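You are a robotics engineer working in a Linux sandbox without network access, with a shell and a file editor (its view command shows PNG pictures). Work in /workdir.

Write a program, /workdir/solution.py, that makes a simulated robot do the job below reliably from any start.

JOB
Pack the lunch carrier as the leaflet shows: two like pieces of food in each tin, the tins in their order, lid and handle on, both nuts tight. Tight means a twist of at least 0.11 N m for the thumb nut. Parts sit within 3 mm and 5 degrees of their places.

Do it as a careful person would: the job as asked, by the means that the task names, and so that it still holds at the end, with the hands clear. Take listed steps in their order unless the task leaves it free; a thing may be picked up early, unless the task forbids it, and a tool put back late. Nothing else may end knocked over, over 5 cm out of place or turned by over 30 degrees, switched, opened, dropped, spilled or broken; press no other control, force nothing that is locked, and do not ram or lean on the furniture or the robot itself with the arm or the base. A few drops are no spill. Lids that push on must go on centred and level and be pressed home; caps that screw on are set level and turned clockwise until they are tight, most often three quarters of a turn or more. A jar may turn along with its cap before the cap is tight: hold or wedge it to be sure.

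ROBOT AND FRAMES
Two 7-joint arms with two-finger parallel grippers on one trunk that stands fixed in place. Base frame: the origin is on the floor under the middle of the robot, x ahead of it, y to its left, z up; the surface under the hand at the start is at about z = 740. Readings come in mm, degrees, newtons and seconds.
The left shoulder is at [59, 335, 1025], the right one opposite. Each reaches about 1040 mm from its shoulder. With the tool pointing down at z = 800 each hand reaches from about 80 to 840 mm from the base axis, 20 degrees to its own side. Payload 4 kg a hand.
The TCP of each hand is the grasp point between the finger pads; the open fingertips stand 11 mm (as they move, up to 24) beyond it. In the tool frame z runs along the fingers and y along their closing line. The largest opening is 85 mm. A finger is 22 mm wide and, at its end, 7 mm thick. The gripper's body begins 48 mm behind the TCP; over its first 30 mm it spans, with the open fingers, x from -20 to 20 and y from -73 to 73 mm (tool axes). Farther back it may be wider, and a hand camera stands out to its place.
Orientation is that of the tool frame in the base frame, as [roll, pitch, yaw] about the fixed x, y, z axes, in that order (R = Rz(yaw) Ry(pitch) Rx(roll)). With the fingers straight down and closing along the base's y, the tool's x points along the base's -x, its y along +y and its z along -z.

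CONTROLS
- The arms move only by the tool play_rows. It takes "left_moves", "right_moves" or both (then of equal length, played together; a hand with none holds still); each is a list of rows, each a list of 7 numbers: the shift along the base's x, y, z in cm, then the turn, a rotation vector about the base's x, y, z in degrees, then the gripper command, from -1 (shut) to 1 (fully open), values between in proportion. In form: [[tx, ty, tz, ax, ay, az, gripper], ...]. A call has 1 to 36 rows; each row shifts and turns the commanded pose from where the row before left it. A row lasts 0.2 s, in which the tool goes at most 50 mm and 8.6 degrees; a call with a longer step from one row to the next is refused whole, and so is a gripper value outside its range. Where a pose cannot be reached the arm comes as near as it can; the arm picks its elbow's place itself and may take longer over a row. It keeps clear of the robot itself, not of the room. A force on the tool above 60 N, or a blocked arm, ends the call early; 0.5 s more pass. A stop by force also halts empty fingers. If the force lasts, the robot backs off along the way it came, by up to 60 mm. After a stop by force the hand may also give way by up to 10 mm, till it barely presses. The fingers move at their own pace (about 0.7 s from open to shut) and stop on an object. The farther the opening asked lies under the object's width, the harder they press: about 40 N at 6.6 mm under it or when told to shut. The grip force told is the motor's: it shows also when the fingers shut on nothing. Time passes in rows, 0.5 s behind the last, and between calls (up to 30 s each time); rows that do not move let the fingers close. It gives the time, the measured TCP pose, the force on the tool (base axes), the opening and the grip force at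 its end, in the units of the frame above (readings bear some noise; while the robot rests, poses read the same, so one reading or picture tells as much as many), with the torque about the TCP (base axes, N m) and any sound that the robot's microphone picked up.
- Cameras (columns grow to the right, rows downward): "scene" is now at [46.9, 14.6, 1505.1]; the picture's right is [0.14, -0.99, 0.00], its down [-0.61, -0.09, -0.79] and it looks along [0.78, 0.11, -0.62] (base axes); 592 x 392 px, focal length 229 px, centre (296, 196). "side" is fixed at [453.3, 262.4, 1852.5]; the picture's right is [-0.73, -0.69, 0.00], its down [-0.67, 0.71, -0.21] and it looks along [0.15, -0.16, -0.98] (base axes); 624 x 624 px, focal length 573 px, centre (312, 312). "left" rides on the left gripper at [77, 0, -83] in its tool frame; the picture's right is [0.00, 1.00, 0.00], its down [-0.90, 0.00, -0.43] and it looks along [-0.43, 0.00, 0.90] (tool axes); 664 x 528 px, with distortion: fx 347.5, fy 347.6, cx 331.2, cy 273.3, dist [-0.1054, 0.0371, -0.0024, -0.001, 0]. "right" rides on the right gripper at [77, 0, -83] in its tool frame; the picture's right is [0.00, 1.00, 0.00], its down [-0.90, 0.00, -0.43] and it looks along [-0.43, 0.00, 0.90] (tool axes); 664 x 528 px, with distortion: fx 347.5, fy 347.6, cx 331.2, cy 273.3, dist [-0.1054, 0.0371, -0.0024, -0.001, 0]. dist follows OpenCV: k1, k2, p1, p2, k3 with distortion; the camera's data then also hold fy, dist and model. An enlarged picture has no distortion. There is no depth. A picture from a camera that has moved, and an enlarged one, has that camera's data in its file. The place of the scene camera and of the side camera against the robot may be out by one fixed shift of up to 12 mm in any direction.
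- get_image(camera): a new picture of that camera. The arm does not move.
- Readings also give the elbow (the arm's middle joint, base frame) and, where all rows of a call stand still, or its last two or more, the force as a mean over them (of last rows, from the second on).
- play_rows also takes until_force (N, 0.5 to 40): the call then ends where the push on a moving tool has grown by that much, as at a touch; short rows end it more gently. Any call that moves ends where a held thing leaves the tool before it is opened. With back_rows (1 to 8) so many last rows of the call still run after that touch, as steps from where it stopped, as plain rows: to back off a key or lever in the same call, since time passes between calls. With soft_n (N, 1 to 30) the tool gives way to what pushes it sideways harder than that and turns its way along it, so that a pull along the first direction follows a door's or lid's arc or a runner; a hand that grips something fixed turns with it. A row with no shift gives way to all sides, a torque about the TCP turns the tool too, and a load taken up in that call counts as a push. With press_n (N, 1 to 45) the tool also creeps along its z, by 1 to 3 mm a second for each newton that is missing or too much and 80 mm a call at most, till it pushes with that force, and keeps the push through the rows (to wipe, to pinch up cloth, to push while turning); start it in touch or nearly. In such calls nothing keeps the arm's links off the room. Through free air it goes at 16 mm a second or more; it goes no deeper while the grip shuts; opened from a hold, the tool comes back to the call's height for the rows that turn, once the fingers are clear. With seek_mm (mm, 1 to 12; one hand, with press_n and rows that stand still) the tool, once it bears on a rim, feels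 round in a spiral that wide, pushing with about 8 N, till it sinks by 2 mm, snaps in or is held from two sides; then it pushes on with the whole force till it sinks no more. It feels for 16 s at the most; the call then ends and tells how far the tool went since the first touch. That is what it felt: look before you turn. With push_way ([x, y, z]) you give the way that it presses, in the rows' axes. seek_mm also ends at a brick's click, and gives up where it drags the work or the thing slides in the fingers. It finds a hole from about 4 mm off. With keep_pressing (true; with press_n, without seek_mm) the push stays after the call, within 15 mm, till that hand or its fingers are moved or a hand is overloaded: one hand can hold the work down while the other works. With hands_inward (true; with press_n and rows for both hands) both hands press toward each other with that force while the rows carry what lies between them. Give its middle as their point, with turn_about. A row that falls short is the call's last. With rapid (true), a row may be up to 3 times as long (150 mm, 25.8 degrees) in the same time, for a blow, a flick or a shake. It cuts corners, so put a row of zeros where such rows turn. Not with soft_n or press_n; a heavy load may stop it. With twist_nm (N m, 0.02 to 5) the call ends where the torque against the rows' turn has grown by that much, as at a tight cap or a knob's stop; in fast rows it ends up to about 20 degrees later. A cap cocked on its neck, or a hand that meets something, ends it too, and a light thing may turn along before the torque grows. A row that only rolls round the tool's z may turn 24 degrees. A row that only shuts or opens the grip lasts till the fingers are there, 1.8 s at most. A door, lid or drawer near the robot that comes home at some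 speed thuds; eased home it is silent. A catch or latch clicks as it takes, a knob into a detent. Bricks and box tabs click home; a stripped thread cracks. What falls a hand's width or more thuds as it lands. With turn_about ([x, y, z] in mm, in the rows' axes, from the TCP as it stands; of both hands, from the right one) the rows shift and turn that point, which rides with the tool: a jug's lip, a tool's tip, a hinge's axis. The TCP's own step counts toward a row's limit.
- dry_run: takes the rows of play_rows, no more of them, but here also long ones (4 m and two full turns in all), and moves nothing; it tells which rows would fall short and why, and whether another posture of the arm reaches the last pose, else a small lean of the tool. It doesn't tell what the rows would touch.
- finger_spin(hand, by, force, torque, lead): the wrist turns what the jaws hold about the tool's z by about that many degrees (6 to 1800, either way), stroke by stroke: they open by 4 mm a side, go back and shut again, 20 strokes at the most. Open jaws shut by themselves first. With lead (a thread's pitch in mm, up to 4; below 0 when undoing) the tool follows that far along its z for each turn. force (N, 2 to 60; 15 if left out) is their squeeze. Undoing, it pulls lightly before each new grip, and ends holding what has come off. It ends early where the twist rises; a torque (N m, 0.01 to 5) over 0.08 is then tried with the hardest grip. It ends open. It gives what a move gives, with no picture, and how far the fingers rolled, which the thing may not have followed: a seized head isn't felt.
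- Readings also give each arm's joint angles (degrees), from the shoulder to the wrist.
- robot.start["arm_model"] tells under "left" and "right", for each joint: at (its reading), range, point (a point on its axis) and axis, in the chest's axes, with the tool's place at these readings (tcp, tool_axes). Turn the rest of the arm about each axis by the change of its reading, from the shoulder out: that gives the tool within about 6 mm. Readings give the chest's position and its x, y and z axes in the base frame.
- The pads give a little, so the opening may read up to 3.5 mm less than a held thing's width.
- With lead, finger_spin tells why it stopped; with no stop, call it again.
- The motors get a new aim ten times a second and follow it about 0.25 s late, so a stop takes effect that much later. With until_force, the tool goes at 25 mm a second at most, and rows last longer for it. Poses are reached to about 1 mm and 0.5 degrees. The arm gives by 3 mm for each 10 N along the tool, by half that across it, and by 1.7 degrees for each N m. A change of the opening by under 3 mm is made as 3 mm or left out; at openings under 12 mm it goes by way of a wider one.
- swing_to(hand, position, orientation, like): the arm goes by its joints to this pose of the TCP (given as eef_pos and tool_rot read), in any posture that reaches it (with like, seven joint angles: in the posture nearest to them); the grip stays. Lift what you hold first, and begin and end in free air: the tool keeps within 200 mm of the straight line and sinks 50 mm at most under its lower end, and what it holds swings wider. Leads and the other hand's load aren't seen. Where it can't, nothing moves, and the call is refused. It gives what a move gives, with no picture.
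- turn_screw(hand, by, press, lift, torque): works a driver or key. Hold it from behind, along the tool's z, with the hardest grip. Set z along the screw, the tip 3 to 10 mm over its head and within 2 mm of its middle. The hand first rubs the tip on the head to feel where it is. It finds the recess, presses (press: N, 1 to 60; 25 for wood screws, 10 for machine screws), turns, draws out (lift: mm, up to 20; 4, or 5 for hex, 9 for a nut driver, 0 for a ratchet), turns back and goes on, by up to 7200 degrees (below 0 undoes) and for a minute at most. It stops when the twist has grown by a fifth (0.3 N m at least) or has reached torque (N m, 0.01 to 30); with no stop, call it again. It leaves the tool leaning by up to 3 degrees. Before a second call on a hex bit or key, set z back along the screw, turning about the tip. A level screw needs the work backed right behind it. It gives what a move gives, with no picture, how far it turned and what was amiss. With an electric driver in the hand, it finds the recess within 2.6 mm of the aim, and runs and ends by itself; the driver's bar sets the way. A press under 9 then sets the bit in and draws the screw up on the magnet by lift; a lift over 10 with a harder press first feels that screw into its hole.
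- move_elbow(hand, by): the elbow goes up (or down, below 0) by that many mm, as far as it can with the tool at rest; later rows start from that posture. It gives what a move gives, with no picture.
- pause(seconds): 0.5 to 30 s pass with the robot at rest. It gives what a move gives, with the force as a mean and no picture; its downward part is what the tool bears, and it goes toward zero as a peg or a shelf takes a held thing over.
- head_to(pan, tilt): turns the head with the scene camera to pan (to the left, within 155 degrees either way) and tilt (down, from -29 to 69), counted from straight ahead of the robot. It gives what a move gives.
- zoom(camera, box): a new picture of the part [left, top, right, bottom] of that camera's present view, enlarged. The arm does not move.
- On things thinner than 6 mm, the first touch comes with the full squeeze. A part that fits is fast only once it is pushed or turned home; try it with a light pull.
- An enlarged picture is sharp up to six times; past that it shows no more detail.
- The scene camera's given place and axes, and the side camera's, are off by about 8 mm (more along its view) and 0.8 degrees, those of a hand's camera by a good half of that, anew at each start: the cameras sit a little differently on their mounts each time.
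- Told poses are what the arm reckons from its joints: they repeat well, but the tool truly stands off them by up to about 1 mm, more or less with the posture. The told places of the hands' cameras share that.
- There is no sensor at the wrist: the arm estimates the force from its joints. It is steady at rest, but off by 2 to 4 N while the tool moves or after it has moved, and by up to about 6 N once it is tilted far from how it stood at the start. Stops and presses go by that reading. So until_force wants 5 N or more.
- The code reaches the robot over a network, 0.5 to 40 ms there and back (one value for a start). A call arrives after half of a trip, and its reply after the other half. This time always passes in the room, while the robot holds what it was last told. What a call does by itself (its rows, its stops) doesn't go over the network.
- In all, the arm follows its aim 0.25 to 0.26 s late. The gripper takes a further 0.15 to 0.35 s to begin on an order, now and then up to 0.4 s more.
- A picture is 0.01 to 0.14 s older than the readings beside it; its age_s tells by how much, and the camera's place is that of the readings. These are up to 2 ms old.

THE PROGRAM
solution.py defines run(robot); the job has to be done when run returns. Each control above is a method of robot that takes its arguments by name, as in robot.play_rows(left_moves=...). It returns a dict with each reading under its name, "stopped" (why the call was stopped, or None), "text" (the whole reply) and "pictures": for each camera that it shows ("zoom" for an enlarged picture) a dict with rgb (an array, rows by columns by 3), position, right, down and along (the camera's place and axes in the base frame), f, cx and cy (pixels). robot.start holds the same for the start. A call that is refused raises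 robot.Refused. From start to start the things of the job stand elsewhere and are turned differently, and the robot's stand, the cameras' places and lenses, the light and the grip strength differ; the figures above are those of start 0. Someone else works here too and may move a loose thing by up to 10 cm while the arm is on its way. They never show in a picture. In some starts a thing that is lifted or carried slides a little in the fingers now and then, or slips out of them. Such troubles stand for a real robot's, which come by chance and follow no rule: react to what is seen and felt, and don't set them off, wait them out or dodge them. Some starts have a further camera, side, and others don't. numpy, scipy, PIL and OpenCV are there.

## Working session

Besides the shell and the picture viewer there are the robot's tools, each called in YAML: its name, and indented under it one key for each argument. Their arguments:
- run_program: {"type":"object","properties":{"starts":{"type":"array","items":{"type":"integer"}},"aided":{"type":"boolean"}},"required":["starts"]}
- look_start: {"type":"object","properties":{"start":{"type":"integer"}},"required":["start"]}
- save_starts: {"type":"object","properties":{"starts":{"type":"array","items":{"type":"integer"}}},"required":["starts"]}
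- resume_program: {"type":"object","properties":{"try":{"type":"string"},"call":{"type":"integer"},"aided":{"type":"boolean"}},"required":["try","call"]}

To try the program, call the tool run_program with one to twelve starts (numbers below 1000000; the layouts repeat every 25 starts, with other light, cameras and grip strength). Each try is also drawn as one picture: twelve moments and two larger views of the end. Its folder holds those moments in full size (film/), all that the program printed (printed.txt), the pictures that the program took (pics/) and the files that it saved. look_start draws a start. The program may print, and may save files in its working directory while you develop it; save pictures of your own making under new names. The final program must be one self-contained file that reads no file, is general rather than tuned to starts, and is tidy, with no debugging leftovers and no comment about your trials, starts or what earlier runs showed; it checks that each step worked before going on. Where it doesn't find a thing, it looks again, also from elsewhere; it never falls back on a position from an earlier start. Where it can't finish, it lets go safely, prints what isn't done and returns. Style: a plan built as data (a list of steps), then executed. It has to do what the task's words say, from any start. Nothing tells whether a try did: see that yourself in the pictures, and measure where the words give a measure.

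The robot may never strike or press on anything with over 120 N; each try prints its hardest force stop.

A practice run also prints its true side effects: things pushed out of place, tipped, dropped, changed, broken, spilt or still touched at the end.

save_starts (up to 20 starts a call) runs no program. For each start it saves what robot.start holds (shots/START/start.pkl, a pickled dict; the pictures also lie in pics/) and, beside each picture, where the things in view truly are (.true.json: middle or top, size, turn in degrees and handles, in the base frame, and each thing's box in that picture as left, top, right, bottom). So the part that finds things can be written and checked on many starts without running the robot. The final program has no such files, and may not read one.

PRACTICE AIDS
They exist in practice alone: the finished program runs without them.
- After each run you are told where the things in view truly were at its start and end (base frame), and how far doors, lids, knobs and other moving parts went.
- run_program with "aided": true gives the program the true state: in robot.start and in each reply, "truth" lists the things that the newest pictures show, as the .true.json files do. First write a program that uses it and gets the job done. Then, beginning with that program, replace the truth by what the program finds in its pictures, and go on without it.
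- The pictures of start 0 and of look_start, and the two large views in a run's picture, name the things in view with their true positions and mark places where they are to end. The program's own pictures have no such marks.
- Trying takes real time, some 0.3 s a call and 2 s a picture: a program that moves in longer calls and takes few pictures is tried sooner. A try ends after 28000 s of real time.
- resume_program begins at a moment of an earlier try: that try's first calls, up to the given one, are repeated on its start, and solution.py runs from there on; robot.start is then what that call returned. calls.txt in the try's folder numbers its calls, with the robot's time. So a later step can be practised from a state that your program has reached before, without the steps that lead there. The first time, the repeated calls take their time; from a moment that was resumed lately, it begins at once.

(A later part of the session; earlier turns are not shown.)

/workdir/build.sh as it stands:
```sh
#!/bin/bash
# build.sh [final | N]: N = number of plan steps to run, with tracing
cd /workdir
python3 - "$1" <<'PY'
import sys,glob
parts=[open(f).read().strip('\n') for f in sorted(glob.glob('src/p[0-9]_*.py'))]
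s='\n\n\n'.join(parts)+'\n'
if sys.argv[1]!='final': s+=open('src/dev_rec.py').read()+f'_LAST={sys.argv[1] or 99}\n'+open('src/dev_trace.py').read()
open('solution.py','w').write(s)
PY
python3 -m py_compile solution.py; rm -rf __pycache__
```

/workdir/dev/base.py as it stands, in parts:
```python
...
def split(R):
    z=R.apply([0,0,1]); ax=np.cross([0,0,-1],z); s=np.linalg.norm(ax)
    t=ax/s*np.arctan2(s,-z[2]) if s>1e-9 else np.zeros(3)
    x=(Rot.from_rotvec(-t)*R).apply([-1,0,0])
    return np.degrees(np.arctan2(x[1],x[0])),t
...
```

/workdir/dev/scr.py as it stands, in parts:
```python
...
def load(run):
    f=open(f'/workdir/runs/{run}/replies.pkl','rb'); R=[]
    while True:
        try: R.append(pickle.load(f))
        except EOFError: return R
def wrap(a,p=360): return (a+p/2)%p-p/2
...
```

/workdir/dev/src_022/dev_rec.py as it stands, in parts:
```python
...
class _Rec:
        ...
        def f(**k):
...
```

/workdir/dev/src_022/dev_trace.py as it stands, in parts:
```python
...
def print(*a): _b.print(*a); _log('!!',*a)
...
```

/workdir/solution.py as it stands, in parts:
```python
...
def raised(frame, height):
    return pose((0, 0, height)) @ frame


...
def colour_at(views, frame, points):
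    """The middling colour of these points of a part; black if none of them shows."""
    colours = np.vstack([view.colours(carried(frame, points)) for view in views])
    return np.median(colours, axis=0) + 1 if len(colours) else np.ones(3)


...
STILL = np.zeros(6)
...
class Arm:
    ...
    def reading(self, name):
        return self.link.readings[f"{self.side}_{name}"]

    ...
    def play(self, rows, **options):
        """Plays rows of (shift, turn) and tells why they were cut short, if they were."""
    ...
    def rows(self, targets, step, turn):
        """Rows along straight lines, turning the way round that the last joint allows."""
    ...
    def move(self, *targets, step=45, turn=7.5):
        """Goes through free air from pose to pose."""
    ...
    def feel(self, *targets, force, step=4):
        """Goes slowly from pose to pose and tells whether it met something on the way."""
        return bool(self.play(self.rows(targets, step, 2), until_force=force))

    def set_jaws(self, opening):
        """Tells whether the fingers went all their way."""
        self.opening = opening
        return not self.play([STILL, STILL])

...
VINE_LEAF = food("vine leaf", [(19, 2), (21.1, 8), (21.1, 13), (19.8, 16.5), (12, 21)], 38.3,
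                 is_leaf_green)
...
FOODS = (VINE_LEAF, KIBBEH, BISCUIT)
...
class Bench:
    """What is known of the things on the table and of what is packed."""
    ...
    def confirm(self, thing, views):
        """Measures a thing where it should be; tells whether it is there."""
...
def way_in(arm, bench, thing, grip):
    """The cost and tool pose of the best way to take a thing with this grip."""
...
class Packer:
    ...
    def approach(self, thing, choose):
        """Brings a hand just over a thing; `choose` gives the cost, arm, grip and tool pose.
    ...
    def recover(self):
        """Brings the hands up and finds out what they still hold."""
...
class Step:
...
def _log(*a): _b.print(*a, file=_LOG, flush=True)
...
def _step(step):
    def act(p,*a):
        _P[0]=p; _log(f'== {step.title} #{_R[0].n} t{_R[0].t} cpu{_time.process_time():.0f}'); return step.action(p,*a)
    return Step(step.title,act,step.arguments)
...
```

```bash
cd /workdir && cat > dev/t10.py <<'E'
import sys
sys.path.insert(0,'dev')
from scr import load
R=load(sys.argv[1]); last=None
for n,name,k,o in R:
    T=o.get('truth') or []
    if name=='get_image':
        s=[(t['name'][-7:],t['centre'][:2],t['yaw']) for t in T if any(w in t['name'] for w in sys.argv[2].split(',')) and t['centre'][2]>780]
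        if s and s!=last: print(n,s)
        last=s or last
E
python3 dev/t10.py 023_start9 kibbeh,biscuit | tail -12 | cut -c1-200; grep '^==' runs/023_start9/log.txt | tail -9; sed -n '/== pack the lid/,/#315 /p' runs/023_start4/log.txt | grep -E ' (shape|rods_s) ' | cut -c1-170 | head -20
```

```text
596 [('eh dome', [545.0, 194.0], -71.0), ('eh dome', [601.0, 181.0], 89.0), ('biscuit', [545.0, 195.0], -30.0), ('biscuit', [601.0, 181.0], 130.0)]
615 [('eh dome', [545.0, 194.0], -71.0), ('eh dome', [601.0, 180.0], 89.0), ('biscuit', [545.0, 195.0], -31.0), ('biscuit', [600.0, 180.0], 130.0)]
635 [('eh dome', [545.0, 194.0], -71.0), ('eh dome', [601.0, 180.0], 89.0), ('biscuit', [545.0, 195.0], -30.0), ('biscuit', [600.0, 180.0], 130.0)]
662 [('eh dome', [545.0, 194.0], -71.0), ('eh dome', [601.0, 180.0], 89.0), ('biscuit', [545.0, 195.0], -31.0), ('biscuit', [600.0, 180.0], 129.0)]
701 [('eh dome', [546.0, 194.0], -71.0), ('eh dome', [601.0, 180.0], 89.0), ('biscuit', [545.0, 195.0], -31.0), ('biscuit', [600.0, 180.0], 129.0)]
708 [('eh dome', [546.0, 194.0], -71.0), ('eh dome', [601.0, 180.0], 89.0), ('biscuit', [545.0, 195.0], -31.0), ('biscuit', [601.0, 180.0], 129.0)]
714 [('eh dome', [546.0, 194.0], -71.0), ('eh dome', [601.0, 180.0], 89.0), ('biscuit', [546.0, 195.0], -31.0), ('biscuit', [601.0, 180.0], 129.0)]
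722 [('eh dome', [547.0, 195.0], -71.0), ('eh dome', [602.0, 181.0], 89.0), ('biscuit', [546.0, 195.0], -31.0), ('biscuit', [601.0, 180.0], 129.0)]
724 [('eh dome', [547.0, 195.0], -72.0), ('eh dome', [603.0, 181.0], 89.0), ('biscuit', [546.0, 195.0], -31.0), ('biscuit', [601.0, 180.0], 129.0)]
730 [('eh dome', [549.0, 195.0], -72.0), ('eh dome', [604.0, 181.0], 88.0), ('biscuit', [547.0, 195.0], -31.0), ('biscuit', [602.0, 180.0], 129.0)]
741 [('eh dome', [549.0, 195.0], -72.0), ('eh dome', [604.0, 181.0], 88.0), ('biscuit', [547.0, 196.0], -31.0), ('biscuit', [602.0, 180.0], 129.0)]
759 [('eh dome', [549.0, 195.0], -72.0), ('eh dome', [605.0, 181.0], 88.0), ('biscuit', [547.0, 196.0], -31.0), ('biscuit', [602.0, 180.0], 129.0)]
== pack the handle #265 t436.8 cpu28
== pack the nut #287 t467.3 cpu30
== run the first nut down #311 t501.3 cpu31
== pack the nut #456 t668.4 cpu34
== tighten the second nut #496 t713.5 cpu36
== tighten the first nut #680 t941.1 cpu40
== try the second nut again #743 t1034.2 cpu41
== take the hands away #761 t1056.8 cpu41
== end #762 t1062.2 cpu41
     follow shape v1 q0.77 [576.3 249.7 739.6] y81.9 t0.0 d[ 0.3 -0.1  0.3][-0.   0.   0.4] | err [ 2.3 -0.3 -0.4] yaw 0.9 ttilt 0
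     aim shape v2 q0.68 [576.4 249.8 739.5] y81.8 t0.0 d[ 0.1 -0.  -0. ][-0.   0.  -0.1] | err [ 2.4 -0.2 -0.5] yaw 0.8 ttilt 0
     aim shape v2 q0.68 [576.3 249.8 739.5] y81.7 t0.0 d[0. 0. 0.][-0.  0. -0.] | err [ 2.3 -0.2 -0.5] yaw 0.7 ttilt 0
     inspect shape v2 q0.74 [576.5 248.9 740.3] y81.8 t0.0 d[-0.9 -0.3  0.8][-0.  0.  0.] | err [ 2.5 -1.1  0.3] yaw 0.8 ttilt 0
     follow shape v1 q0.79 [574.  247.4 740.3] y83.7 t0.0 d[-0.3 -0.6  0. ][-0.   0.   0.5] | err [-0.  -2.6  0.3] yaw 2.7 ttilt 0
     aim shape v2 q0.84 [574.4 247.5 740. ] y84.3 t0.0 d[ 0.1 -0.4 -0.3][-0.   0.   0.5] | err [ 0.4 -2.5 -0. ] yaw 3.3 ttilt 0
     aim rods_s v2 q0.34 [573.7 247.2 740. ] y84.0 t0.0 d[-0.3  0.7 -0. ][-0.  -0.  -0.2] | err [-0.3 -2.8 -0. ] yaw 3.0 ttilt 0
     aim shape v2 q0.84 [574.4 247.5 740. ] y84.2 t0.0 d[ 0.3 -0.7 -0. ][-0.   0.   0.2] | err [ 0.4 -2.5 -0. ] yaw 3.2 ttilt 0
     aim rods_s v2 q0.34 [573.7 247.2 740. ] y84.0 t0.0 d[-0.3  0.7 -0. ][-0.  -0.  -0.2] | err [-0.3 -2.8 -0. ] yaw 3.0 ttilt 0
```

```bash
cd /workdir && python3 dev/scr.py 023_start9 640 762 | cut -c1-110; sed -n '/^  #700 /,/^  #740 /p' runs/023_start9/log.txt | grep '^  #' | sed -E "s/\['stopped in row ([0-9]+).*/STOP\1/" | cut -c1-150
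```

```text
#646 sw-11 nut-80 car0 tot-80 z883 Tz-0.11>-0.11 g24.8/18 F[0 0 3] 
#653 sw-20 nut-72 car0 tot-152 z883 Tz-0.01>0.00 g23.1/17 F[0 0 1] 
#660 sw-80 nut-81 car0 tot-233 z883 Tz-0.14>-0.14 g24.4/18 F[-1  0  0] 
#667 sw-80 nut-80 car0 tot-313 z883 Tz0.03>-0.02 g24.8/18 F[0 0 5] 
#675 sw-17 nut-47 car1 tot-361 z883 Tz0.02>-0.05 g23.1/19 F[0 1 0] stopped in row 2 (left hand): the torque gr
#691 sw-80 nut-80 car-1 tot-440 z884 Tz0.10>0.09 g24.8/18 F[1 0 1] 
#699 sw-73 nut-64 car0 tot-504 z884 Tz-0.07>-0.04 g23.1/15 F[-1  1  1] 
#706 sw-65 nut-83 car0 tot-587 z884 Tz-0.04>-0.06 g23.9/18 F[1 0 2] 
#712 sw-80 nut-81 car0 tot-668 z883 Tz-0.01>-0.04 g24.8/18 F[0 0 0] 
#720 sw-74 nut-64 car0 tot-732 z883 Tz-0.01>-0.05 g23.1/19 F[0 0 1] 
#728 sw-26 nut-86 car0 tot-818 z883 Tz0.11>-0.02 g23.1/16 F[0 0 3] 
#738 sw-13 nut-37 car0 tot-855 z883 Tz-0.07>-0.16 g23.1/16 F[0 1 0] stopped in row 3 (left hand): the torque g
#756 sw-76 nut0 car0 tot-855 z883 Tz0.11>0.06 g23.5/19 F[1 0 0] stopped in row 3 (left hand): the torque grew 
  #700 l 975.7 n2 [591.1 260.5 903.6] [ 179.9   -0.1 -143.7] [-0.7  0.2  1.1] Tz -0.04 g 32.8 0.1 j7 159.6  
  #702 l 977.7 n5 [591.1 260.  903. ] [-180.     0.1  -63.9] [0.3 0.5 0.6] Tz -0.02 g 32.8 0.0 j7 97.0  
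  #704 l 979.2 n2 [591.5 260.3 904.1] [-179.9    0.1  -63.9] [0.5 0.5 0.3] Tz -0.07 g 24.4 18.0 j7 96.9  
  #705 l 980.7 n17 [591.4 260.5 904.1] [-179.9    0.1  -78.6] [-0.6  0.1 -0.6] Tz 0.02 g 23.9 17.9 j7 110.5 {'twist_nm': 0.2} STOP4
  #706 l 984.0 n14 [591.4 260.5 903.8] [ 179.9    0.1 -144.2] [0.9 0.1 2.4] Tz -0.04 g 23.9 17.5 j7 168.3 {'twist_nm': 0.2} 
  #707 l 985.3 n2 [591.2 260.5 902.9] [ 179.9    0.1 -144.3] [ 1.2  0.7 -0.5] Tz -0.06 g 33.2 0.0 j7 168.3  
  #709 l 987.4 n6 [590.7 260.2 902.9] [180.   -0.2 -63.6] [0.1 1.3 1. ] Tz 0.06 g 33.2 0.0 j7 97.9  
  #711 l 989.0 n2 [591.3 260.4 903.2] [-179.9   -0.2  -63.6] [-0.8  1.   1.4] Tz 0.02 g 24.8 18.2 j7 97.9  
  #712 l 994.5 n17 [591.1 260.4 902.9] [-179.9    0.1 -144.3] [ 0.1  0.1 -0.1] Tz -0.01 g 24.8 18.4 j7 168.8 {'twist_nm': 0.2} 
  #713 l 995.6 n2 [591.1 260.4 902.9] [-179.9    0.1 -144.3] [ 0.1  0.1 -0.3] Tz -0.04 g 33.2 0.0 j7 168.9  
  #715 l 997.6 n6 [591.4 260.  903.6] [-180.     0.2  -63.8] [0.5 0.4 1.2] Tz -0.09 g 32.8 0.1 j7 98.0  
  #717 l 998.6 n2 [591.1 260.6 902.6] [180.   -0.3 -64.3] [ 0.4 -0.1  0.4] Tz -0.12 g 32.8 0.0 j7 98.9  
  #718 l 999.9 n2 [591.2 260.6 902.7] [180.   -0.3 -64.3] [0.5 0.  0.4] Tz -0.13 g 24.8 18.1 j7 98.9  
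  #719 l 1000.9 n16 [591.2 260.6 902.7] [-180.    -0.2  -69.7] [ 1.8 -0.4  0.3] Tz 0.07 g 24.8 17.7 j7 103.5 {'twist_nm': 0.2} STOP3
  #720 l 1004.4 n15 [591.  260.3 902.5] [-180.    -0.1 -144. ] [ 0.3 -0.3  1. ] Tz -0.01 g 23.1 18.9 j7 168.7 {'twist_nm': 0.2} 
  #721 l 1005.7 n2 [591.  260.3 902.5] [-180.    -0.1 -144. ] [ 0.4 -0.3  0.2] Tz -0.05 g 33.6 0.1 j7 168.8  
  #723 l 1007.8 n5 [591.9 260.4 903. ] [180.    0.2 -64.3] [ 1.3 -0.6  0.8] Tz -0.06 g 33.6 0.1 j7 99.3  
  #725 l 1009.4 n2 [591.4 260.9 903.1] [180.    0.2 -64.2] [ 1.4 -0.4  1.2] Tz -0.06 g 23.1 17.1 j7 99.3  
  #726 l 1013.9 n17 [591.8 260.9 903. ] [-180.     0.1 -112.8] [ 0.6 -0.4 -0.4] Tz 0.01 g 23.1 17.3 j7 144.1 {'twist_nm': 0.2} STOP11
  #727 l 1014.9 n7 [591.8 260.9 903. ] [-180.     0.1 -118.1] [-0.4 -0.1  0.6] Tz 0.08 g 23.1 16.6 j7 148.6 {'twist_nm': 0.2} STOP3
  #728 l 1017.0 n6 [592.  260.8 902.9] [-180.     0.2 -144.3] [0.3 0.2 2.8] Tz 0.11 g 23.1 16.5 j7 169.8 {'twist_nm': 0.2} 
  #729 l 1018.3 n2 [591.8 260.7 902.3] [-180.     0.2 -144.3] [ 1.5 -0.1  0.2] Tz -0.02 g 32.3 0.0 j7 169.8  
  #731 l 1020.4 n6 [591.3 259.8 903.2] [179.9   0.1 -64.1] [0.5 1.3 0.2] Tz -0.08 g 32.3 0.0 j7 97.4  
  #733 l 1021.4 n2 [591.4 261.2 902.2] [179.9  -0.4 -64.2] [ 0.7 -0.8 -0.1] Tz -0.08 g 32.3 0.0 j7 98.0  
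  #734 l 1022.9 n2 [591.1 261.  902.2] [179.8  -0.4 -64.1] [ 1.2 -0.6  0.5] Tz -0.02 g 24.4 18.3 j7 98.0  
  #735 l 1025.0 n16 [591.3 260.7 902.1] [-179.8   -0.3  -88.1] [ 1.2 -2.1  0.3] Tz 0.02 g 23.9 17.4 j7 119.8 {'twist_nm': 0.2} STOP6
  #736 l 1027.8 n12 [591.7 260.8 902. ] [-180.     0.1 -125.9] [ 0.8 -0.4 -0.7] Tz -0.1 g 23.1 16.2 j7 153.7 {'twist_nm': 0.2} STOP9
  #737 l 1028.8 n4 [591.7 260.7 902. ] [ 180.     0.1 -130.8] [ 0.3  1.  -1. ] Tz -0.11 g 23.1 15.7 j7 157.6 {'twist_nm': 0.2} STOP3
  #738 l 1029.9 n3 [592.3 260.9 901.9] [-179.9    0.1 -137. ] [0.3 1.3 0.3] Tz -0.07 g 23.1 15.9 j7 163.4 {'twist_nm': 0.2} STOP3
  #739 l 1031.2 n2 [592.3 260.9 901.9] [-179.9    0.1 -137. ] [0.1 0.9 0.2] Tz -0.16 g 32.8 0.0 j7 163.4  
  #740 l 1032.2 n2 [591.7 260.7 902.5] [-180.     0.  -144.3] [ 1.2  0.3 -0.6] Tz -0.08 g 32.8 0.0 j7 168.1  
```

```bash
cd /workdir && cat > dev/t11.py <<'E'
import sys,numpy as np
sys.path.insert(0,'dev')
from scr import load,wrap
R=load(sys.argv[1]); a,b=int(sys.argv[2]),int(sys.argv[3]); t=0; acts=''
for n,name,k,o in R:
    t=o.get('time_s',t)
    if not a<=n<=b: continue
    if name=='play_rows':
        m=k.get('left_moves') or k.get('right_moves'); sw=sum(r[5] for r in m)
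        g=o['left_finger_gap']
        acts+=(f' T{g:.1f}'+('!' if o['stopped'] else '') if g<27 and abs(sw)>3 else ' c' if g<27 else ' o')
    if name=='get_image':
        T=o.get('truth') or []
        F=[t_ for t_ in T if any(w in t_['name'] for w in ('vine','kibbeh','biscuit'))]
        c=[t_ for t_ in T if 'frame' in t_['name']]
        if len(F)==6 and c:
            m=[np.mean([f['centre'][:2] for f in F if w in f['name']],0)-c[0]['centre'][:2] for w in ('vine','kibbeh','biscuit')]
            N=[(t_['yaw']) for t_ in T if 'nut' in t_['name']]
            print(n,round(t),c[0]['centre'][:2],c[0]['yaw'],*m,N,acts); acts=''
E
grep '^==' runs/022_start12/log.txt | tail -8; python3 dev/t11.py 022_start12 640 830 | cut -c1-130
```

```text
== pack the vine leaf #116 t211.2 cpu23
== pack the red tin #134 t242.4 cpu24
== pack the kibbeh #154 t274.7 cpu25
== pack the kibbeh #172 t305.6 cpu26
== pack the kibbeh #185 t326.2 cpu27
== pack the kibbeh #187 t329.5 cpu27
== pack the kibbeh #187 t329.5 cpu27
== end #187 t329.5 cpu27
```

```bash
cd /workdir && for s in 0 3 19; do echo $s; grep '^==' runs/022_start$s/log.txt | tail -9 | tr '\n' ';' | cut -c1-420; echo; done; python3 dev/t11.py 023_start2 600 740 | awk 'NR%2==1 || /T/' | cut -c1-120
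```

```text
0
== pack the handle #281 t496.2 cpu32;== pack the nut #301 t524.9 cpu33;== pack the nut #319 t553.0 cpu34;== run the first nut down #329 t563.4 cpu34;== pack the nut #471 t742.9 cpu37;== pack the nut #482 t760.5 cpu38;== pack the nut #484 t767.0 cpu38;== pack the nut #484 t767.0 cpu38;== end #484 t767.0 cpu38;

3
== pack the handle #268 t475.6 cpu31;== pack the nut #288 t505.1 cpu32;== run the first nut down #306 t533.9 cpu33;== pack the nut #453 t734.4 cpu37;== tighten the second nut #471 t762.8 cpu37;== tighten the second nut #940 t1381.2 cpu49;== tighten the second nut #1416 t1993.9 cpu61;== tighten the second nut #1888 t2611.2 cpu71;== end #2365 t3196.8 cpu81;

19
== pack the handle #272 t470.5 cpu32;== pack the nut #284 t482.6 cpu33;== run the first nut down #302 t514.1 cpu34;== pack the nut #457 t712.8 cpu38;== tighten the second nut #475 t741.7 cpu38;== tighten the second nut #728 t1051.4 cpu44;== tighten the second nut #790 t1126.6 cpu46;== tighten the second nut #858 t1211.7 cpu47;== end #870 t1229.0 cpu48;

602 844 [608.0, 93.0] -113.0 [-1.  1.] [0.5 0.5] [0.5 0.5] [95.0, -77.0]  T24.0 o
609 856 [608.0, 93.0] -113.0 [-1.  1.] [0.5 0.5] [0.5 0.5] [95.0, -158.0]  o c T24.9 o
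616 866 [608.0, 93.0] -113.0 [-1.  1.] [0.5 0.5] [0.5 0.5] [95.0, 123.0]  o c T24.9 o
622 875 [608.0, 93.0] -113.0 [-1.  1.] [0.5 0.5] [0.5 0.5] [95.0, 50.0]  c T23.1 o
628 884 [608.0, 93.0] -113.0 [-1.  1.] [0.5 0. ] [0.5 0.5] [95.0, -40.0]  c T23.1 o
634 893 [608.0, 93.0] -113.0 [-1.  1.] [0.5 0. ] [0.5 0.5] [95.0, -120.0]  c T24.3 o
640 904 [608.0, 93.0] -113.0 [-1.  1.] [0.5 0. ] [0.5 0.5] [95.0, 160.0]  c T24.9 o
647 913 [608.0, 93.0] -113.0 [-1.  1.] [0.5 0. ] [0.5 0.5] [95.0, 81.0]  o c T24.9 o
653 924 [608.0, 93.0] -113.0 [-0.5  1. ] [0.5 0. ] [0.5 0. ] [95.0, 8.0]  c T23.1! o
663 936 [608.0, 93.0] -113.0 [-0.5  1. ] [1.5 0.5] [0.5 0. ] [95.0, -5.0]  o c T23.1! T23.1! T23.1! o o
669 949 [608.0, 93.0] -113.0 [-0.5  1. ] [1.5 0.5] [0.5 0. ] [95.0, -5.0]  o o o
673 954 [608.0, 93.0] -113.0 [-0.5  1. ] [1.5 0.5] [0.5 0. ] [95.0, -5.0]  o
678 964 [608.0, 93.0] -113.0 [-0.5  1. ] [1.5 0.5] [1. 0.] [14.0, -3.0]  o c T24.3 o
680 966 [608.0, 93.0] -113.0 [-0.5  1. ] [1.5 0.5] [1. 0.] [14.0, -3.0]  o
684 973 [608.0, 93.0] -113.0 [-0.5  1. ] [1.5 0.5] [1.5 0.5] [-66.0, -2.0]  c T24.9 o
686 976 [608.0, 93.0] -113.0 [-0.5  1. ] [1.5 0.5] [1.5 0.5] [-66.0, -2.0]  o
691 985 [608.0, 93.0] -113.0 [-1.   0.5] [1.5 1. ] [1.5 0.5] [-146.0, 0.0]  o c T24.9 o
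693 987 [608.0, 93.0] -113.0 [-1.   0.5] [1.5 1. ] [1.5 0.5] [-146.0, 0.0]  o
697 995 [608.0, 93.0] -113.0 [-1.   0.5] [2.5 1.5] [1.5 0.5] [135.0, 6.0]  c T23.1 o
699 998 [608.0, 93.0] -113.0 [-1.   0.5] [2.  1.5] [1.5 0.5] [124.0, 9.0]  o
704 1006 [608.0, 93.0] -113.0 [-1.   0.5] [2.5 1. ] [1.5 0.5] [50.0, 19.0]  o c T23.1 o
706 1009 [608.0, 93.0] -113.0 [-1.   0.5] [2.5 1. ] [1.5 0.5] [50.0, 19.0]  o
714 1019 [608.0, 93.0] -113.0 [-1.   0.5] [2.5 1. ] [1.5 0.5] [0.0, 19.0]  o c T24.0! T24.0! T24.3! o o
716 1022 [608.0, 93.0] -113.0 [-1.   0.5] [2.5 1. ] [1.5 0.5] [0.0, 19.0]  o
721 1030 [608.0, 93.0] -113.0 [-1.   0.5] [2.5 1. ] [1.5 0.5] [0.0, 19.0]  o
731 1042 [608.0, 93.0] -113.0 [-1.   0.5] [2.5 1. ] [1.5 0.5] [-1.0, 19.0]  o c T24.0! T24.3! T24.3! o o
```

```bash
cd /workdir && cat > dev/t12.py <<'E'
import sys,numpy as np
sys.path.insert(0,'dev')
from scr import load,wrap
R=load(sys.argv[1]); thr=float(sys.argv[2]); acts=''; tot={}; last={}; y0=0
for n,name,k,o in R:
    if name=='play_rows':
        m=k.get('left_moves') or k.get('right_moves'); sw=sum(r[5] for r in m)
        g=o['left_finger_gap']; y=o['left_tool_rot'][2]
        if 20<g<27 and abs(sw)>3: acts+=f' T{wrap(y0-y):.0f}/{g:.1f}'+('!' if o['stopped'] else '')
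        elif 20<g<27: acts+=f' c{g:.1f}'
        y0=y
    if name=='get_image':
        T=o.get('truth') or []
        c=[t for t in T if 'frame' in t['name']]
        N=[t for t in T if 'nut' in t['name'] and 880<t['centre'][2]<890]
        F=[t_ for t_ in T if 'kibbeh' in t_['name']]
        if not c or not N: continue
        ch=False
        for t in N:
            key=t['centre'][1]>c[0]['centre'][1]
            d=wrap(t['yaw']-last.get(key,t['yaw'])); tot[key]=tot.get(key,0)-d; last[key]=t['yaw']; ch|=abs(d)>0
        if (ch or acts) and len(tot)==2 and min(tot.values())>thr: print(n,[int(v) for v in tot.values()],[t['foot_top_z'][0] for t in N],c[0]['yaw'],np.mean([f['centre'][:2] for f in F],0)-c[0]['centre'][:2] if len(F)==2 else '',acts)
        acts=''
E
python3 dev/t12.py 023_start2 1850 | cut -c1-150;echo; python3 dev/t12.py 023_start9 1850 | cut -c1-150; echo; python3 dev/t12.py 022_start3 1900 | head -24| cut -c1-150
```

```text
684 [1866, 2222] [876.0, 875.0] -113.0 [1.5 0.5]  c24.9 T80/24.9
691 [1946, 2220] [875.0, 875.0] -113.0 [1.5 1. ]  c24.9 T80/24.9
697 [2025, 2214] [875.0, 875.0] -113.0 [2.5 1.5]  c24.0 T81/23.1
699 [2036, 2211] [875.0, 875.0] -113.0 [2.  1.5] 
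704 [2110, 2201] [875.0, 875.0] -113.0 [2.5 1. ]  c24.3 T80/23.1
714 [2160, 2201] [875.0, 875.0] -113.0 [2.5 1. ]  c24.0 T43/24.0! T5/24.0! T3/24.3!
731 [2161, 2201] [875.0, 875.0] -113.0 [2.5 1. ]  c24.9 T28/24.0! T3/24.3! T2/24.3!

708 [1893, 2242] [875.0, 876.0] -105.0 [ 1.5 -1. ]  c24.4 T15/23.9! T66/23.9
714 [1974, 2241] [875.0, 875.0] -105.0 [ 1.5 -1. ]  c24.8 T81/24.8
722 [2038, 2238] [875.0, 875.0] -105.0 [2.5 0. ]  c24.8 T5/24.8! T74/23.1
724 [2039, 2237] [875.0, 875.0] -105.0 [3. 0.] 
730 [2125, 2229] [875.0, 875.0] -105.0 [4.5 0. ]  c23.1 T49/23.1! T5/23.1! T26/23.1
741 [2162, 2229] [875.0, 875.0] -105.0 [4.5 0. ]  c24.4 T24/23.9! T38/23.1! T5/23.1! T6/23.1!
759 [2161, 2229] [875.0, 875.0] -105.0 [5. 0.]  c23.1 T3/23.1! T1/23.1! T3/23.5!
```

```bash
cd /workdir && cat > dev/x_food.py <<'E'

def _sweep(p):
    b=p.bench; seen=set()
    for thing in [t for t in b.loose if t.kind in FOODS]:
        up=5.8 if thing.kind in seen else 4.3; seen.add(thing.kind)
        def choose():
            o=[]
            for arm in p.arms:
                g=thing.kind.grips[0]; c,t=way_in(arm,b,thing,g); o.append((c+2*arm.is_parked,arm,g,t))
            return min(o,key=lambda x:x[0])
        try:
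            arm,tool=p.approach(thing,choose)
            arm.feel(raised(tool,4),raised(tool,-14),force=5,step=2.5)
            z0=arm.tool[2,3]; tool=raised(tool,z0+up-tool[2,3])
            for ask in np.arange(41.5 if thing.kind is VINE_LEAF else 42.8,34,-0.45):
                arm.move(tool); z=arm.tool[2,3]
                ok=arm.set_jaws(ask); g,f=arm.gap,arm.reading('finger_force'); z1=arm.tool[2,3]
                crash='crash' in arm.link.readings['text']
                s=arm.play([[0,0,5,0,0,0]]*2+[STILL]); g2,f2=arm.gap,arm.reading('finger_force')
                crash|='crash' in arm.link.readings['text']
                arm.play([*arm.rows([tool],5,5),STILL]); arm.set_jaws(56)
                _log(f'XX {thing.name[:4]} up{up} z{z0:.1f}/{z:.1f}/{z1:.1f} ask{ask:.1f} {g}/{f}{"" if ok else "!"} {g2}/{f2}{"!" if s else ""}', 'CRASH' if crash else '')
                if crash or f>9: break
            arm.move(raised(tool,60))
        except Trouble as e: _log('XX trouble',e); p.recover()
Bench.confirm.__globals__['looks_like0']=looks_like
def looks_like(kind,views,frame):
    ok=looks_like0(kind,views,frame)
    if _sys._getframe(1).f_code.co_name=='confirm':
        if kind.probe is not None and not ok: _log('colour',kind.name,colour_at(views,frame,kind.probe))
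        return True
    return ok
PLAN=[PLAN[0],_step(Step('sweep',_sweep))]
E
./build.sh; cat dev/x_food.py >> solution.py; python3 -m py_compile solution.py
```

```text
(no output)
```

run_program:
  starts: [5,10,2,4,6,1]
  aided: true

```text
start 5: the program ran to its end; ended at 634 s after 466 calls; force stops 0; side effects: none; picture: runs/024_start5/film.png
truly, at the start (base frame, mm): carrier frame middle [734.0, 169.0, 813.0], turned -8.0 degrees; green tin middle [600.0, 350.0, 760.0], turned -87.0 degrees; stuffed vine leaf middle [569.0, -179.0, 755.0], turned -4.0 degrees; stuffed vine leaf middle [624.0, -23.0, 755.0], turned 36.0 degrees; red tin middle [694.0, 558.0, 760.0], turned 95.0 degrees; kibbeh dome middle [554.0, -30.0, 757.0], turned -84.0 degrees; kibbeh dome middle [632.0, -97.0, 757.0], turned 76.0 degrees; yellow tin middle [775.0, 353.0, 760.0], turned -80.0 degrees; semolina biscuit middle [562.0, -104.0, 755.0], turned -44.0 degrees; semolina biscuit middle [639.0, -172.0, 755.0], turned 116.0 degrees; carrier lid middle [783.0, -51.0, 754.0], turned 165.0 degrees; carrier handle middle [639.0, -301.0, 771.0], turned 9.0 degrees; thumb nut middle [577.0, 521.0, 748.0], turned -161.0 degrees; thumb nut middle [738.0, -161.0, 748.0], turned -42.0 degrees; blue platter middle [597.0, -101.0, 746.0], turned -84.0 degrees
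truly, at the end (base frame, mm): carrier frame middle [734.0, 169.0, 813.0], turned -8.0 degrees; green tin middle [600.0, 350.0, 760.0], turned -87.0 degrees; stuffed vine leaf middle [571.0, -177.0, 755.0], turned -1.0 degrees; stuffed vine leaf middle [624.0, -23.0, 755.0], turned 33.0 degrees; red tin middle [694.0, 558.0, 760.0], turned 95.0 degrees; kibbeh dome middle [554.0, -30.0, 757.0], turned -87.0 degrees; kibbeh dome middle [632.0, -97.0, 757.0], turned 75.0 degrees; yellow tin middle [775.0, 353.0, 760.0], turned -80.0 degrees; semolina biscuit middle [559.0, -106.0, 755.0], turned -45.0 degrees; semolina biscuit middle [639.0, -172.0, 755.0], turned 116.0 degrees; carrier lid middle [783.0, -51.0, 754.0], turned 165.0 degrees; carrier handle middle [639.0, -301.0, 771.0], turned 9.0 degrees; thumb nut middle [577.0, 521.0, 748.0], turned -161.0 degrees; thumb nut middle [738.0, -161.0, 748.0], turned -42.0 degrees; blue platter middle [597.0, -101.0, 746.0], turned -84.0 degrees
The lunch carrier is packed.

start 10: the program ran to its end; ended at 591 s after 446 calls; force stops 0; side effects: lc food0a broken; picture: runs/024_start10/film.png
truly, at the start (base frame, mm): carrier frame middle [752.0, 165.0, 813.0], turned -3.0 degrees; green tin middle [547.0, 361.0, 760.0], turned -84.0 degrees; stuffed vine leaf middle [506.0, -146.0, 755.0], turned -21.0 degrees; stuffed vine leaf middle [604.0, -12.0, 755.0], turned 19.0 degrees; red tin middle [753.0, 555.0, 760.0], turned 98.0 degrees; kibbeh dome middle [535.0, 1.0, 757.0], turned -101.0 degrees; kibbeh dome middle [589.0, -86.0, 757.0], turned 59.0 degrees; yellow tin middle [797.0, 347.0, 760.0], turned -87.0 degrees; semolina biscuit middle [521.0, -72.0, 755.0], turned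 -61.0 degrees; semolina biscuit middle [575.0, -159.0, 755.0], turned 99.0 degrees; carrier lid middle [749.0, -66.0, 754.0], turned -95.0 degrees; carrier handle middle [750.0, -301.0, 771.0], turned 79.0 degrees; thumb nut middle [467.0, 149.0, 748.0], turned 64.0 degrees; thumb nut middle [698.0, 300.0, 748.0], turned 3.0 degrees; blue platter middle [555.0, -79.0, 746.0], turned -101.0 degrees
truly, at the end (base frame, mm): carrier frame middle [752.0, 165.0, 813.0], turned -3.0 degrees; green tin middle [547.0, 361.0, 760.0], turned -84.0 degrees; stuffed vine leaf middle [506.0, -146.0, 755.0], turned -17.0 degrees; stuffed vine leaf middle [604.0, -12.0, 755.0], turned 18.0 degrees; red tin middle [753.0, 555.0, 760.0], turned 98.0 degrees; kibbeh dome middle [535.0, 1.0, 757.0], turned -103.0 degrees; kibbeh dome middle [591.0, -87.0, 757.0], turned 56.0 degrees; yellow tin middle [797.0, 347.0, 760.0], turned -87.0 degrees; semolina biscuit middle [521.0, -72.0, 755.0], turned -59.0 degrees; semolina biscuit middle [575.0, -159.0, 755.0], turned 99.0 degrees; carrier lid middle [749.0, -66.0, 754.0], turned -95.0 degrees; carrier handle middle [750.0, -301.0, 771.0], turned 79.0 degrees; thumb nut middle [467.0, 149.0, 748.0], turned 64.0 degrees; thumb nut middle [698.0, 300.0, 748.0], turned 3.0 degrees; blue platter middle [555.0, -79.0, 746.0], turned -101.0 degrees
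The lunch carrier is packed.

start 2: the program ran to its end; ended at 688 s after 526 calls; force stops 0; side effects: none; picture: runs/024_start2/film.png
truly, at the start (base frame, mm): carrier frame middle [661.0, 85.0, 813.0], turned -94.0 degrees; green tin middle [562.0, 278.0, 760.0], turned -92.0 degrees; stuffed vine leaf middle [509.0, -240.0, 755.0], turned -22.0 degrees; stuffed vine leaf middle [609.0, -108.0, 755.0], turned 18.0 degrees; red tin middle [741.0, 512.0, 760.0], turned -111.0 degrees; kibbeh dome middle [541.0, -94.0, 757.0], turned -102.0 degrees; kibbeh dome middle [593.0, -182.0, 757.0], turned 58.0 degrees; yellow tin middle [771.0, 290.0, 760.0], turned -110.0 degrees; semolina biscuit middle [525.0, -167.0, 755.0], turned -62.0 degrees; semolina biscuit middle [577.0, -255.0, 755.0], turned 98.0 degrees; carrier lid middle [760.0, -94.0, 754.0], turned -104.0 degrees; carrier handle middle [775.0, -271.0, 771.0], turned -10.0 degrees; thumb nut middle [553.0, 64.0, 748.0], turned -42.0 degrees; thumb nut middle [519.0, 126.0, 748.0], turned 8.0 degrees; blue platter middle [559.0, -174.0, 746.0], turned -102.0 degrees
truly, at the end (base frame, mm): carrier frame middle [661.0, 85.0, 813.0], turned -94.0 degrees; green tin middle [562.0, 278.0, 760.0], turned -92.0 degrees; stuffed vine leaf middle [506.0, -243.0, 755.0], turned -19.0 degrees; stuffed vine leaf middle [610.0, -109.0, 755.0], turned 18.0 degrees; red tin middle [741.0, 512.0, 760.0], turned -111.0 degrees; kibbeh dome middle [541.0, -93.0, 757.0], turned -103.0 degrees; kibbeh dome middle [594.0, -182.0, 757.0], turned 58.0 degrees; yellow tin middle [771.0, 290.0, 760.0], turned -110.0 degrees; semolina biscuit middle [526.0, -166.0, 755.0], turned -66.0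 degrees; semolina biscuit middle [576.0, -256.0, 755.0], turned 94.0 degrees; carrier lid middle [760.0, -94.0, 754.0], turned -104.0 degrees; carrier handle middle [775.0, -271.0, 771.0], turned -10.0 degrees; thumb nut middle [553.0, 64.0, 748.0], turned -42.0 degrees; thumb nut middle [519.0, 126.0, 748.0], turned 8.0 degrees; blue platter middle [559.0, -174.0, 746.0], turned -102.0 degrees
The lunch carrier is packed.

start 4: the program ran to its end; ended at 622 s after 461 calls; force stops 0; side effects: none; picture: runs/024_start4/film.png
truly, at the start (base frame, mm): carrier frame middle [697.0, 290.0, 813.0], turned 109.0 degrees; green tin middle [530.0, 391.0, 760.0], turned 92.0 degrees; stuffed vine leaf middle [510.0, -95.0, 755.0], turned -14.0 degrees; stuffed vine leaf middle [589.0, 50.0, 755.0], turned 26.0 degrees; red tin middle [639.0, 697.0, 760.0], turned -154.0 degrees; kibbeh dome middle [519.0, 55.0, 757.0], turned -94.0 degrees; kibbeh dome middle [584.0, -25.0, 757.0], turned 66.0 degrees; yellow tin middle [712.0, 499.0, 760.0], turned -174.0 degrees; semolina biscuit middle [514.0, -20.0, 755.0], turned -54.0 degrees; semolina biscuit middle [580.0, -99.0, 755.0], turned 106.0 degrees; carrier lid middle [786.0, 40.0, 754.0], turned -98.0 degrees; carrier handle middle [727.0, -173.0, 771.0], turned -135.0 degrees; thumb nut middle [557.0, 179.0, 748.0], turned -47.0 degrees; thumb nut middle [836.0, 186.0, 748.0], turned 142.0 degrees; blue platter middle [549.0, -22.0, 746.0], turned -94.0 degrees
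truly, at the end (base frame, mm): carrier frame middle [697.0, 290.0, 813.0], turned 109.0 degrees; green tin middle [530.0, 391.0, 760.0], turned 92.0 degrees; stuffed vine leaf middle [510.0, -95.0, 755.0], turned -18.0 degrees; stuffed vine leaf middle [589.0, 50.0, 755.0], turned 24.0 degrees; red tin middle [639.0, 697.0, 760.0], turned -154.0 degrees; kibbeh dome middle [517.0, 56.0, 757.0], turned -90.0 degrees; kibbeh dome middle [587.0, -26.0, 757.0], turned 69.0 degrees; yellow tin middle [712.0, 499.0, 760.0], turned -174.0 degrees; semolina biscuit middle [527.0, 8.0, 755.0], turned -49.0 degrees; semolina biscuit middle [579.0, -99.0, 755.0], turned 108.0 degrees; carrier lid middle [786.0, 40.0, 754.0], turned -98.0 degrees; carrier handle middle [727.0, -173.0, 771.0], turned -135.0 degrees; thumb nut middle [557.0, 179.0, 748.0], turned -47.0 degrees; thumb nut middle [836.0, 186.0, 748.0], turned 142.0 degrees; blue platter middle [549.0, -22.0, 746.0], turned -94.0 degrees
The lunch carrier is packed.

start 6: the program ran to its end; ended at 530 s after 391 calls; force stops 0; side effects: lc food0b broken; picture: runs/024_start6/film.png
truly, at the start (base frame, mm): carrier frame middle [717.0, 183.0, 813.0], turned 157.0 degrees; green tin middle [621.0, 417.0, 760.0], turned -77.0 degrees; stuffed vine leaf middle [575.0, -145.0, 755.0], turned -10.0 degrees; stuffed vine leaf middle [645.0, 5.0, 755.0], turned 30.0 degrees; red tin middle [686.0, 676.0, 760.0], turned -135.0 degrees; kibbeh dome middle [575.0, 5.0, 757.0], turned -90.0 degrees; kibbeh dome middle [645.0, -70.0, 757.0], turned 70.0 degrees; yellow tin middle [788.0, 417.0, 760.0], turned -83.0 degrees; semolina biscuit middle [575.0, -70.0, 755.0], turned -50.0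 degrees; semolina biscuit middle [645.0, -145.0, 755.0], turned 110.0 degrees; carrier lid middle [816.0, -12.0, 754.0], turned -100.0 degrees; carrier handle middle [860.0, -161.0, 771.0], turned -144.0 degrees; thumb nut middle [536.0, 155.0, 748.0], turned -39.0 degrees; thumb nut middle [566.0, 99.0, 748.0], turned 45.0 degrees; blue platter middle [610.0, -70.0, 746.0], turned -90.0 degrees
truly, at the end (base frame, mm): carrier frame middle [717.0, 183.0, 813.0], turned 157.0 degrees; green tin middle [621.0, 417.0, 760.0], turned -77.0 degrees; stuffed vine leaf middle [571.0, -150.0, 755.0], turned -17.0 degrees; stuffed vine leaf middle [645.0, 6.0, 755.0], turned 32.0 degrees; red tin middle [686.0, 676.0, 760.0], turned -135.0 degrees; kibbeh dome middle [575.0, 5.0, 757.0], turned -88.0 degrees; kibbeh dome middle [645.0, -70.0, 757.0], turned 72.0 degrees; yellow tin middle [788.0, 417.0, 760.0], turned -83.0 degrees; semolina biscuit middle [575.0, -70.0, 755.0], turned -51.0 degrees; semolina biscuit middle [645.0, -145.0, 755.0], turned 110.0 degrees; carrier lid middle [816.0, -12.0, 754.0], turned -100.0 degrees; carrier handle middle [860.0, -161.0, 771.0], turned -144.0 degrees; thumb nut middle [536.0, 155.0, 748.0], turned -39.0 degrees; thumb nut middle [566.0, 99.0, 748.0], turned 45.0 degrees; blue platter middle [610.0, -70.0, 746.0], turned -90.0 degrees
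The lunch carrier is packed.

start 1: the program ran to its end; ended at 543 s after 396 calls; force stops 0; side effects: lc food0b broken; lc food1a broken; picture: runs/024_start1/film.png
truly, at the start (base frame, mm): carrier frame middle [721.0, 180.0, 813.0], turned -61.0 degrees; green tin middle [574.0, 401.0, 760.0], turned -85.0 degrees; stuffed vine leaf middle [555.0, -178.0, 755.0], turned -12.0 degrees; stuffed vine leaf middle [629.0, -30.0, 755.0], turned 28.0 degrees; red tin middle [690.0, 658.0, 760.0], turned -162.0 degrees; kibbeh dome middle [560.0, -28.0, 757.0], turned -92.0 degrees; kibbeh dome middle [627.0, -105.0, 757.0], turned 68.0 degrees; yellow tin middle [747.0, 434.0, 760.0], turned -108.0 degrees; semolina biscuit middle [557.0, -103.0, 755.0], turned -52.0 degrees; semolina biscuit middle [625.0, -180.0, 755.0], turned 108.0 degrees; carrier lid middle [849.0, -28.0, 754.0], turned -88.0 degrees; carrier handle middle [848.0, -189.0, 771.0], turned -164.0 degrees; thumb nut middle [576.0, 101.0, 748.0], turned -66.0 degrees; thumb nut middle [556.0, 171.0, 748.0], turned 121.0 degrees; blue platter middle [592.0, -104.0, 746.0], turned -92.0 degrees
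truly, at the end (base frame, mm): carrier frame middle [721.0, 180.0, 813.0], turned -61.0 degrees; green tin middle [574.0, 401.0, 760.0], turned -85.0 degrees; stuffed vine leaf middle [558.0, -176.0, 755.0], turned -15.0 degrees; stuffed vine leaf middle [626.0, -27.0, 755.0], turned 29.0 degrees; red tin middle [690.0, 658.0, 760.0], turned -162.0 degrees; kibbeh dome middle [560.0, -28.0, 757.0], turned -88.0 degrees; kibbeh dome middle [625.0, -107.0, 757.0], turned 71.0 degrees; yellow tin middle [747.0, 434.0, 760.0], turned -108.0 degrees; semolina biscuit middle [558.0, -103.0, 755.0], turned -51.0 degrees; semolina biscuit middle [624.0, -180.0, 755.0], turned 111.0 degrees; carrier lid middle [849.0, -28.0, 754.0], turned -88.0 degrees; carrier handle middle [848.0, -189.0, 771.0], turned -164.0 degrees; thumb nut middle [576.0, 101.0, 748.0], turned -66.0 degrees; thumb nut middle [556.0, 171.0, 748.0], turned 121.0 degrees; blue platter middle [592.0, -104.0, 746.0], turned -92.0 degrees
The lunch carrier is packed.
```

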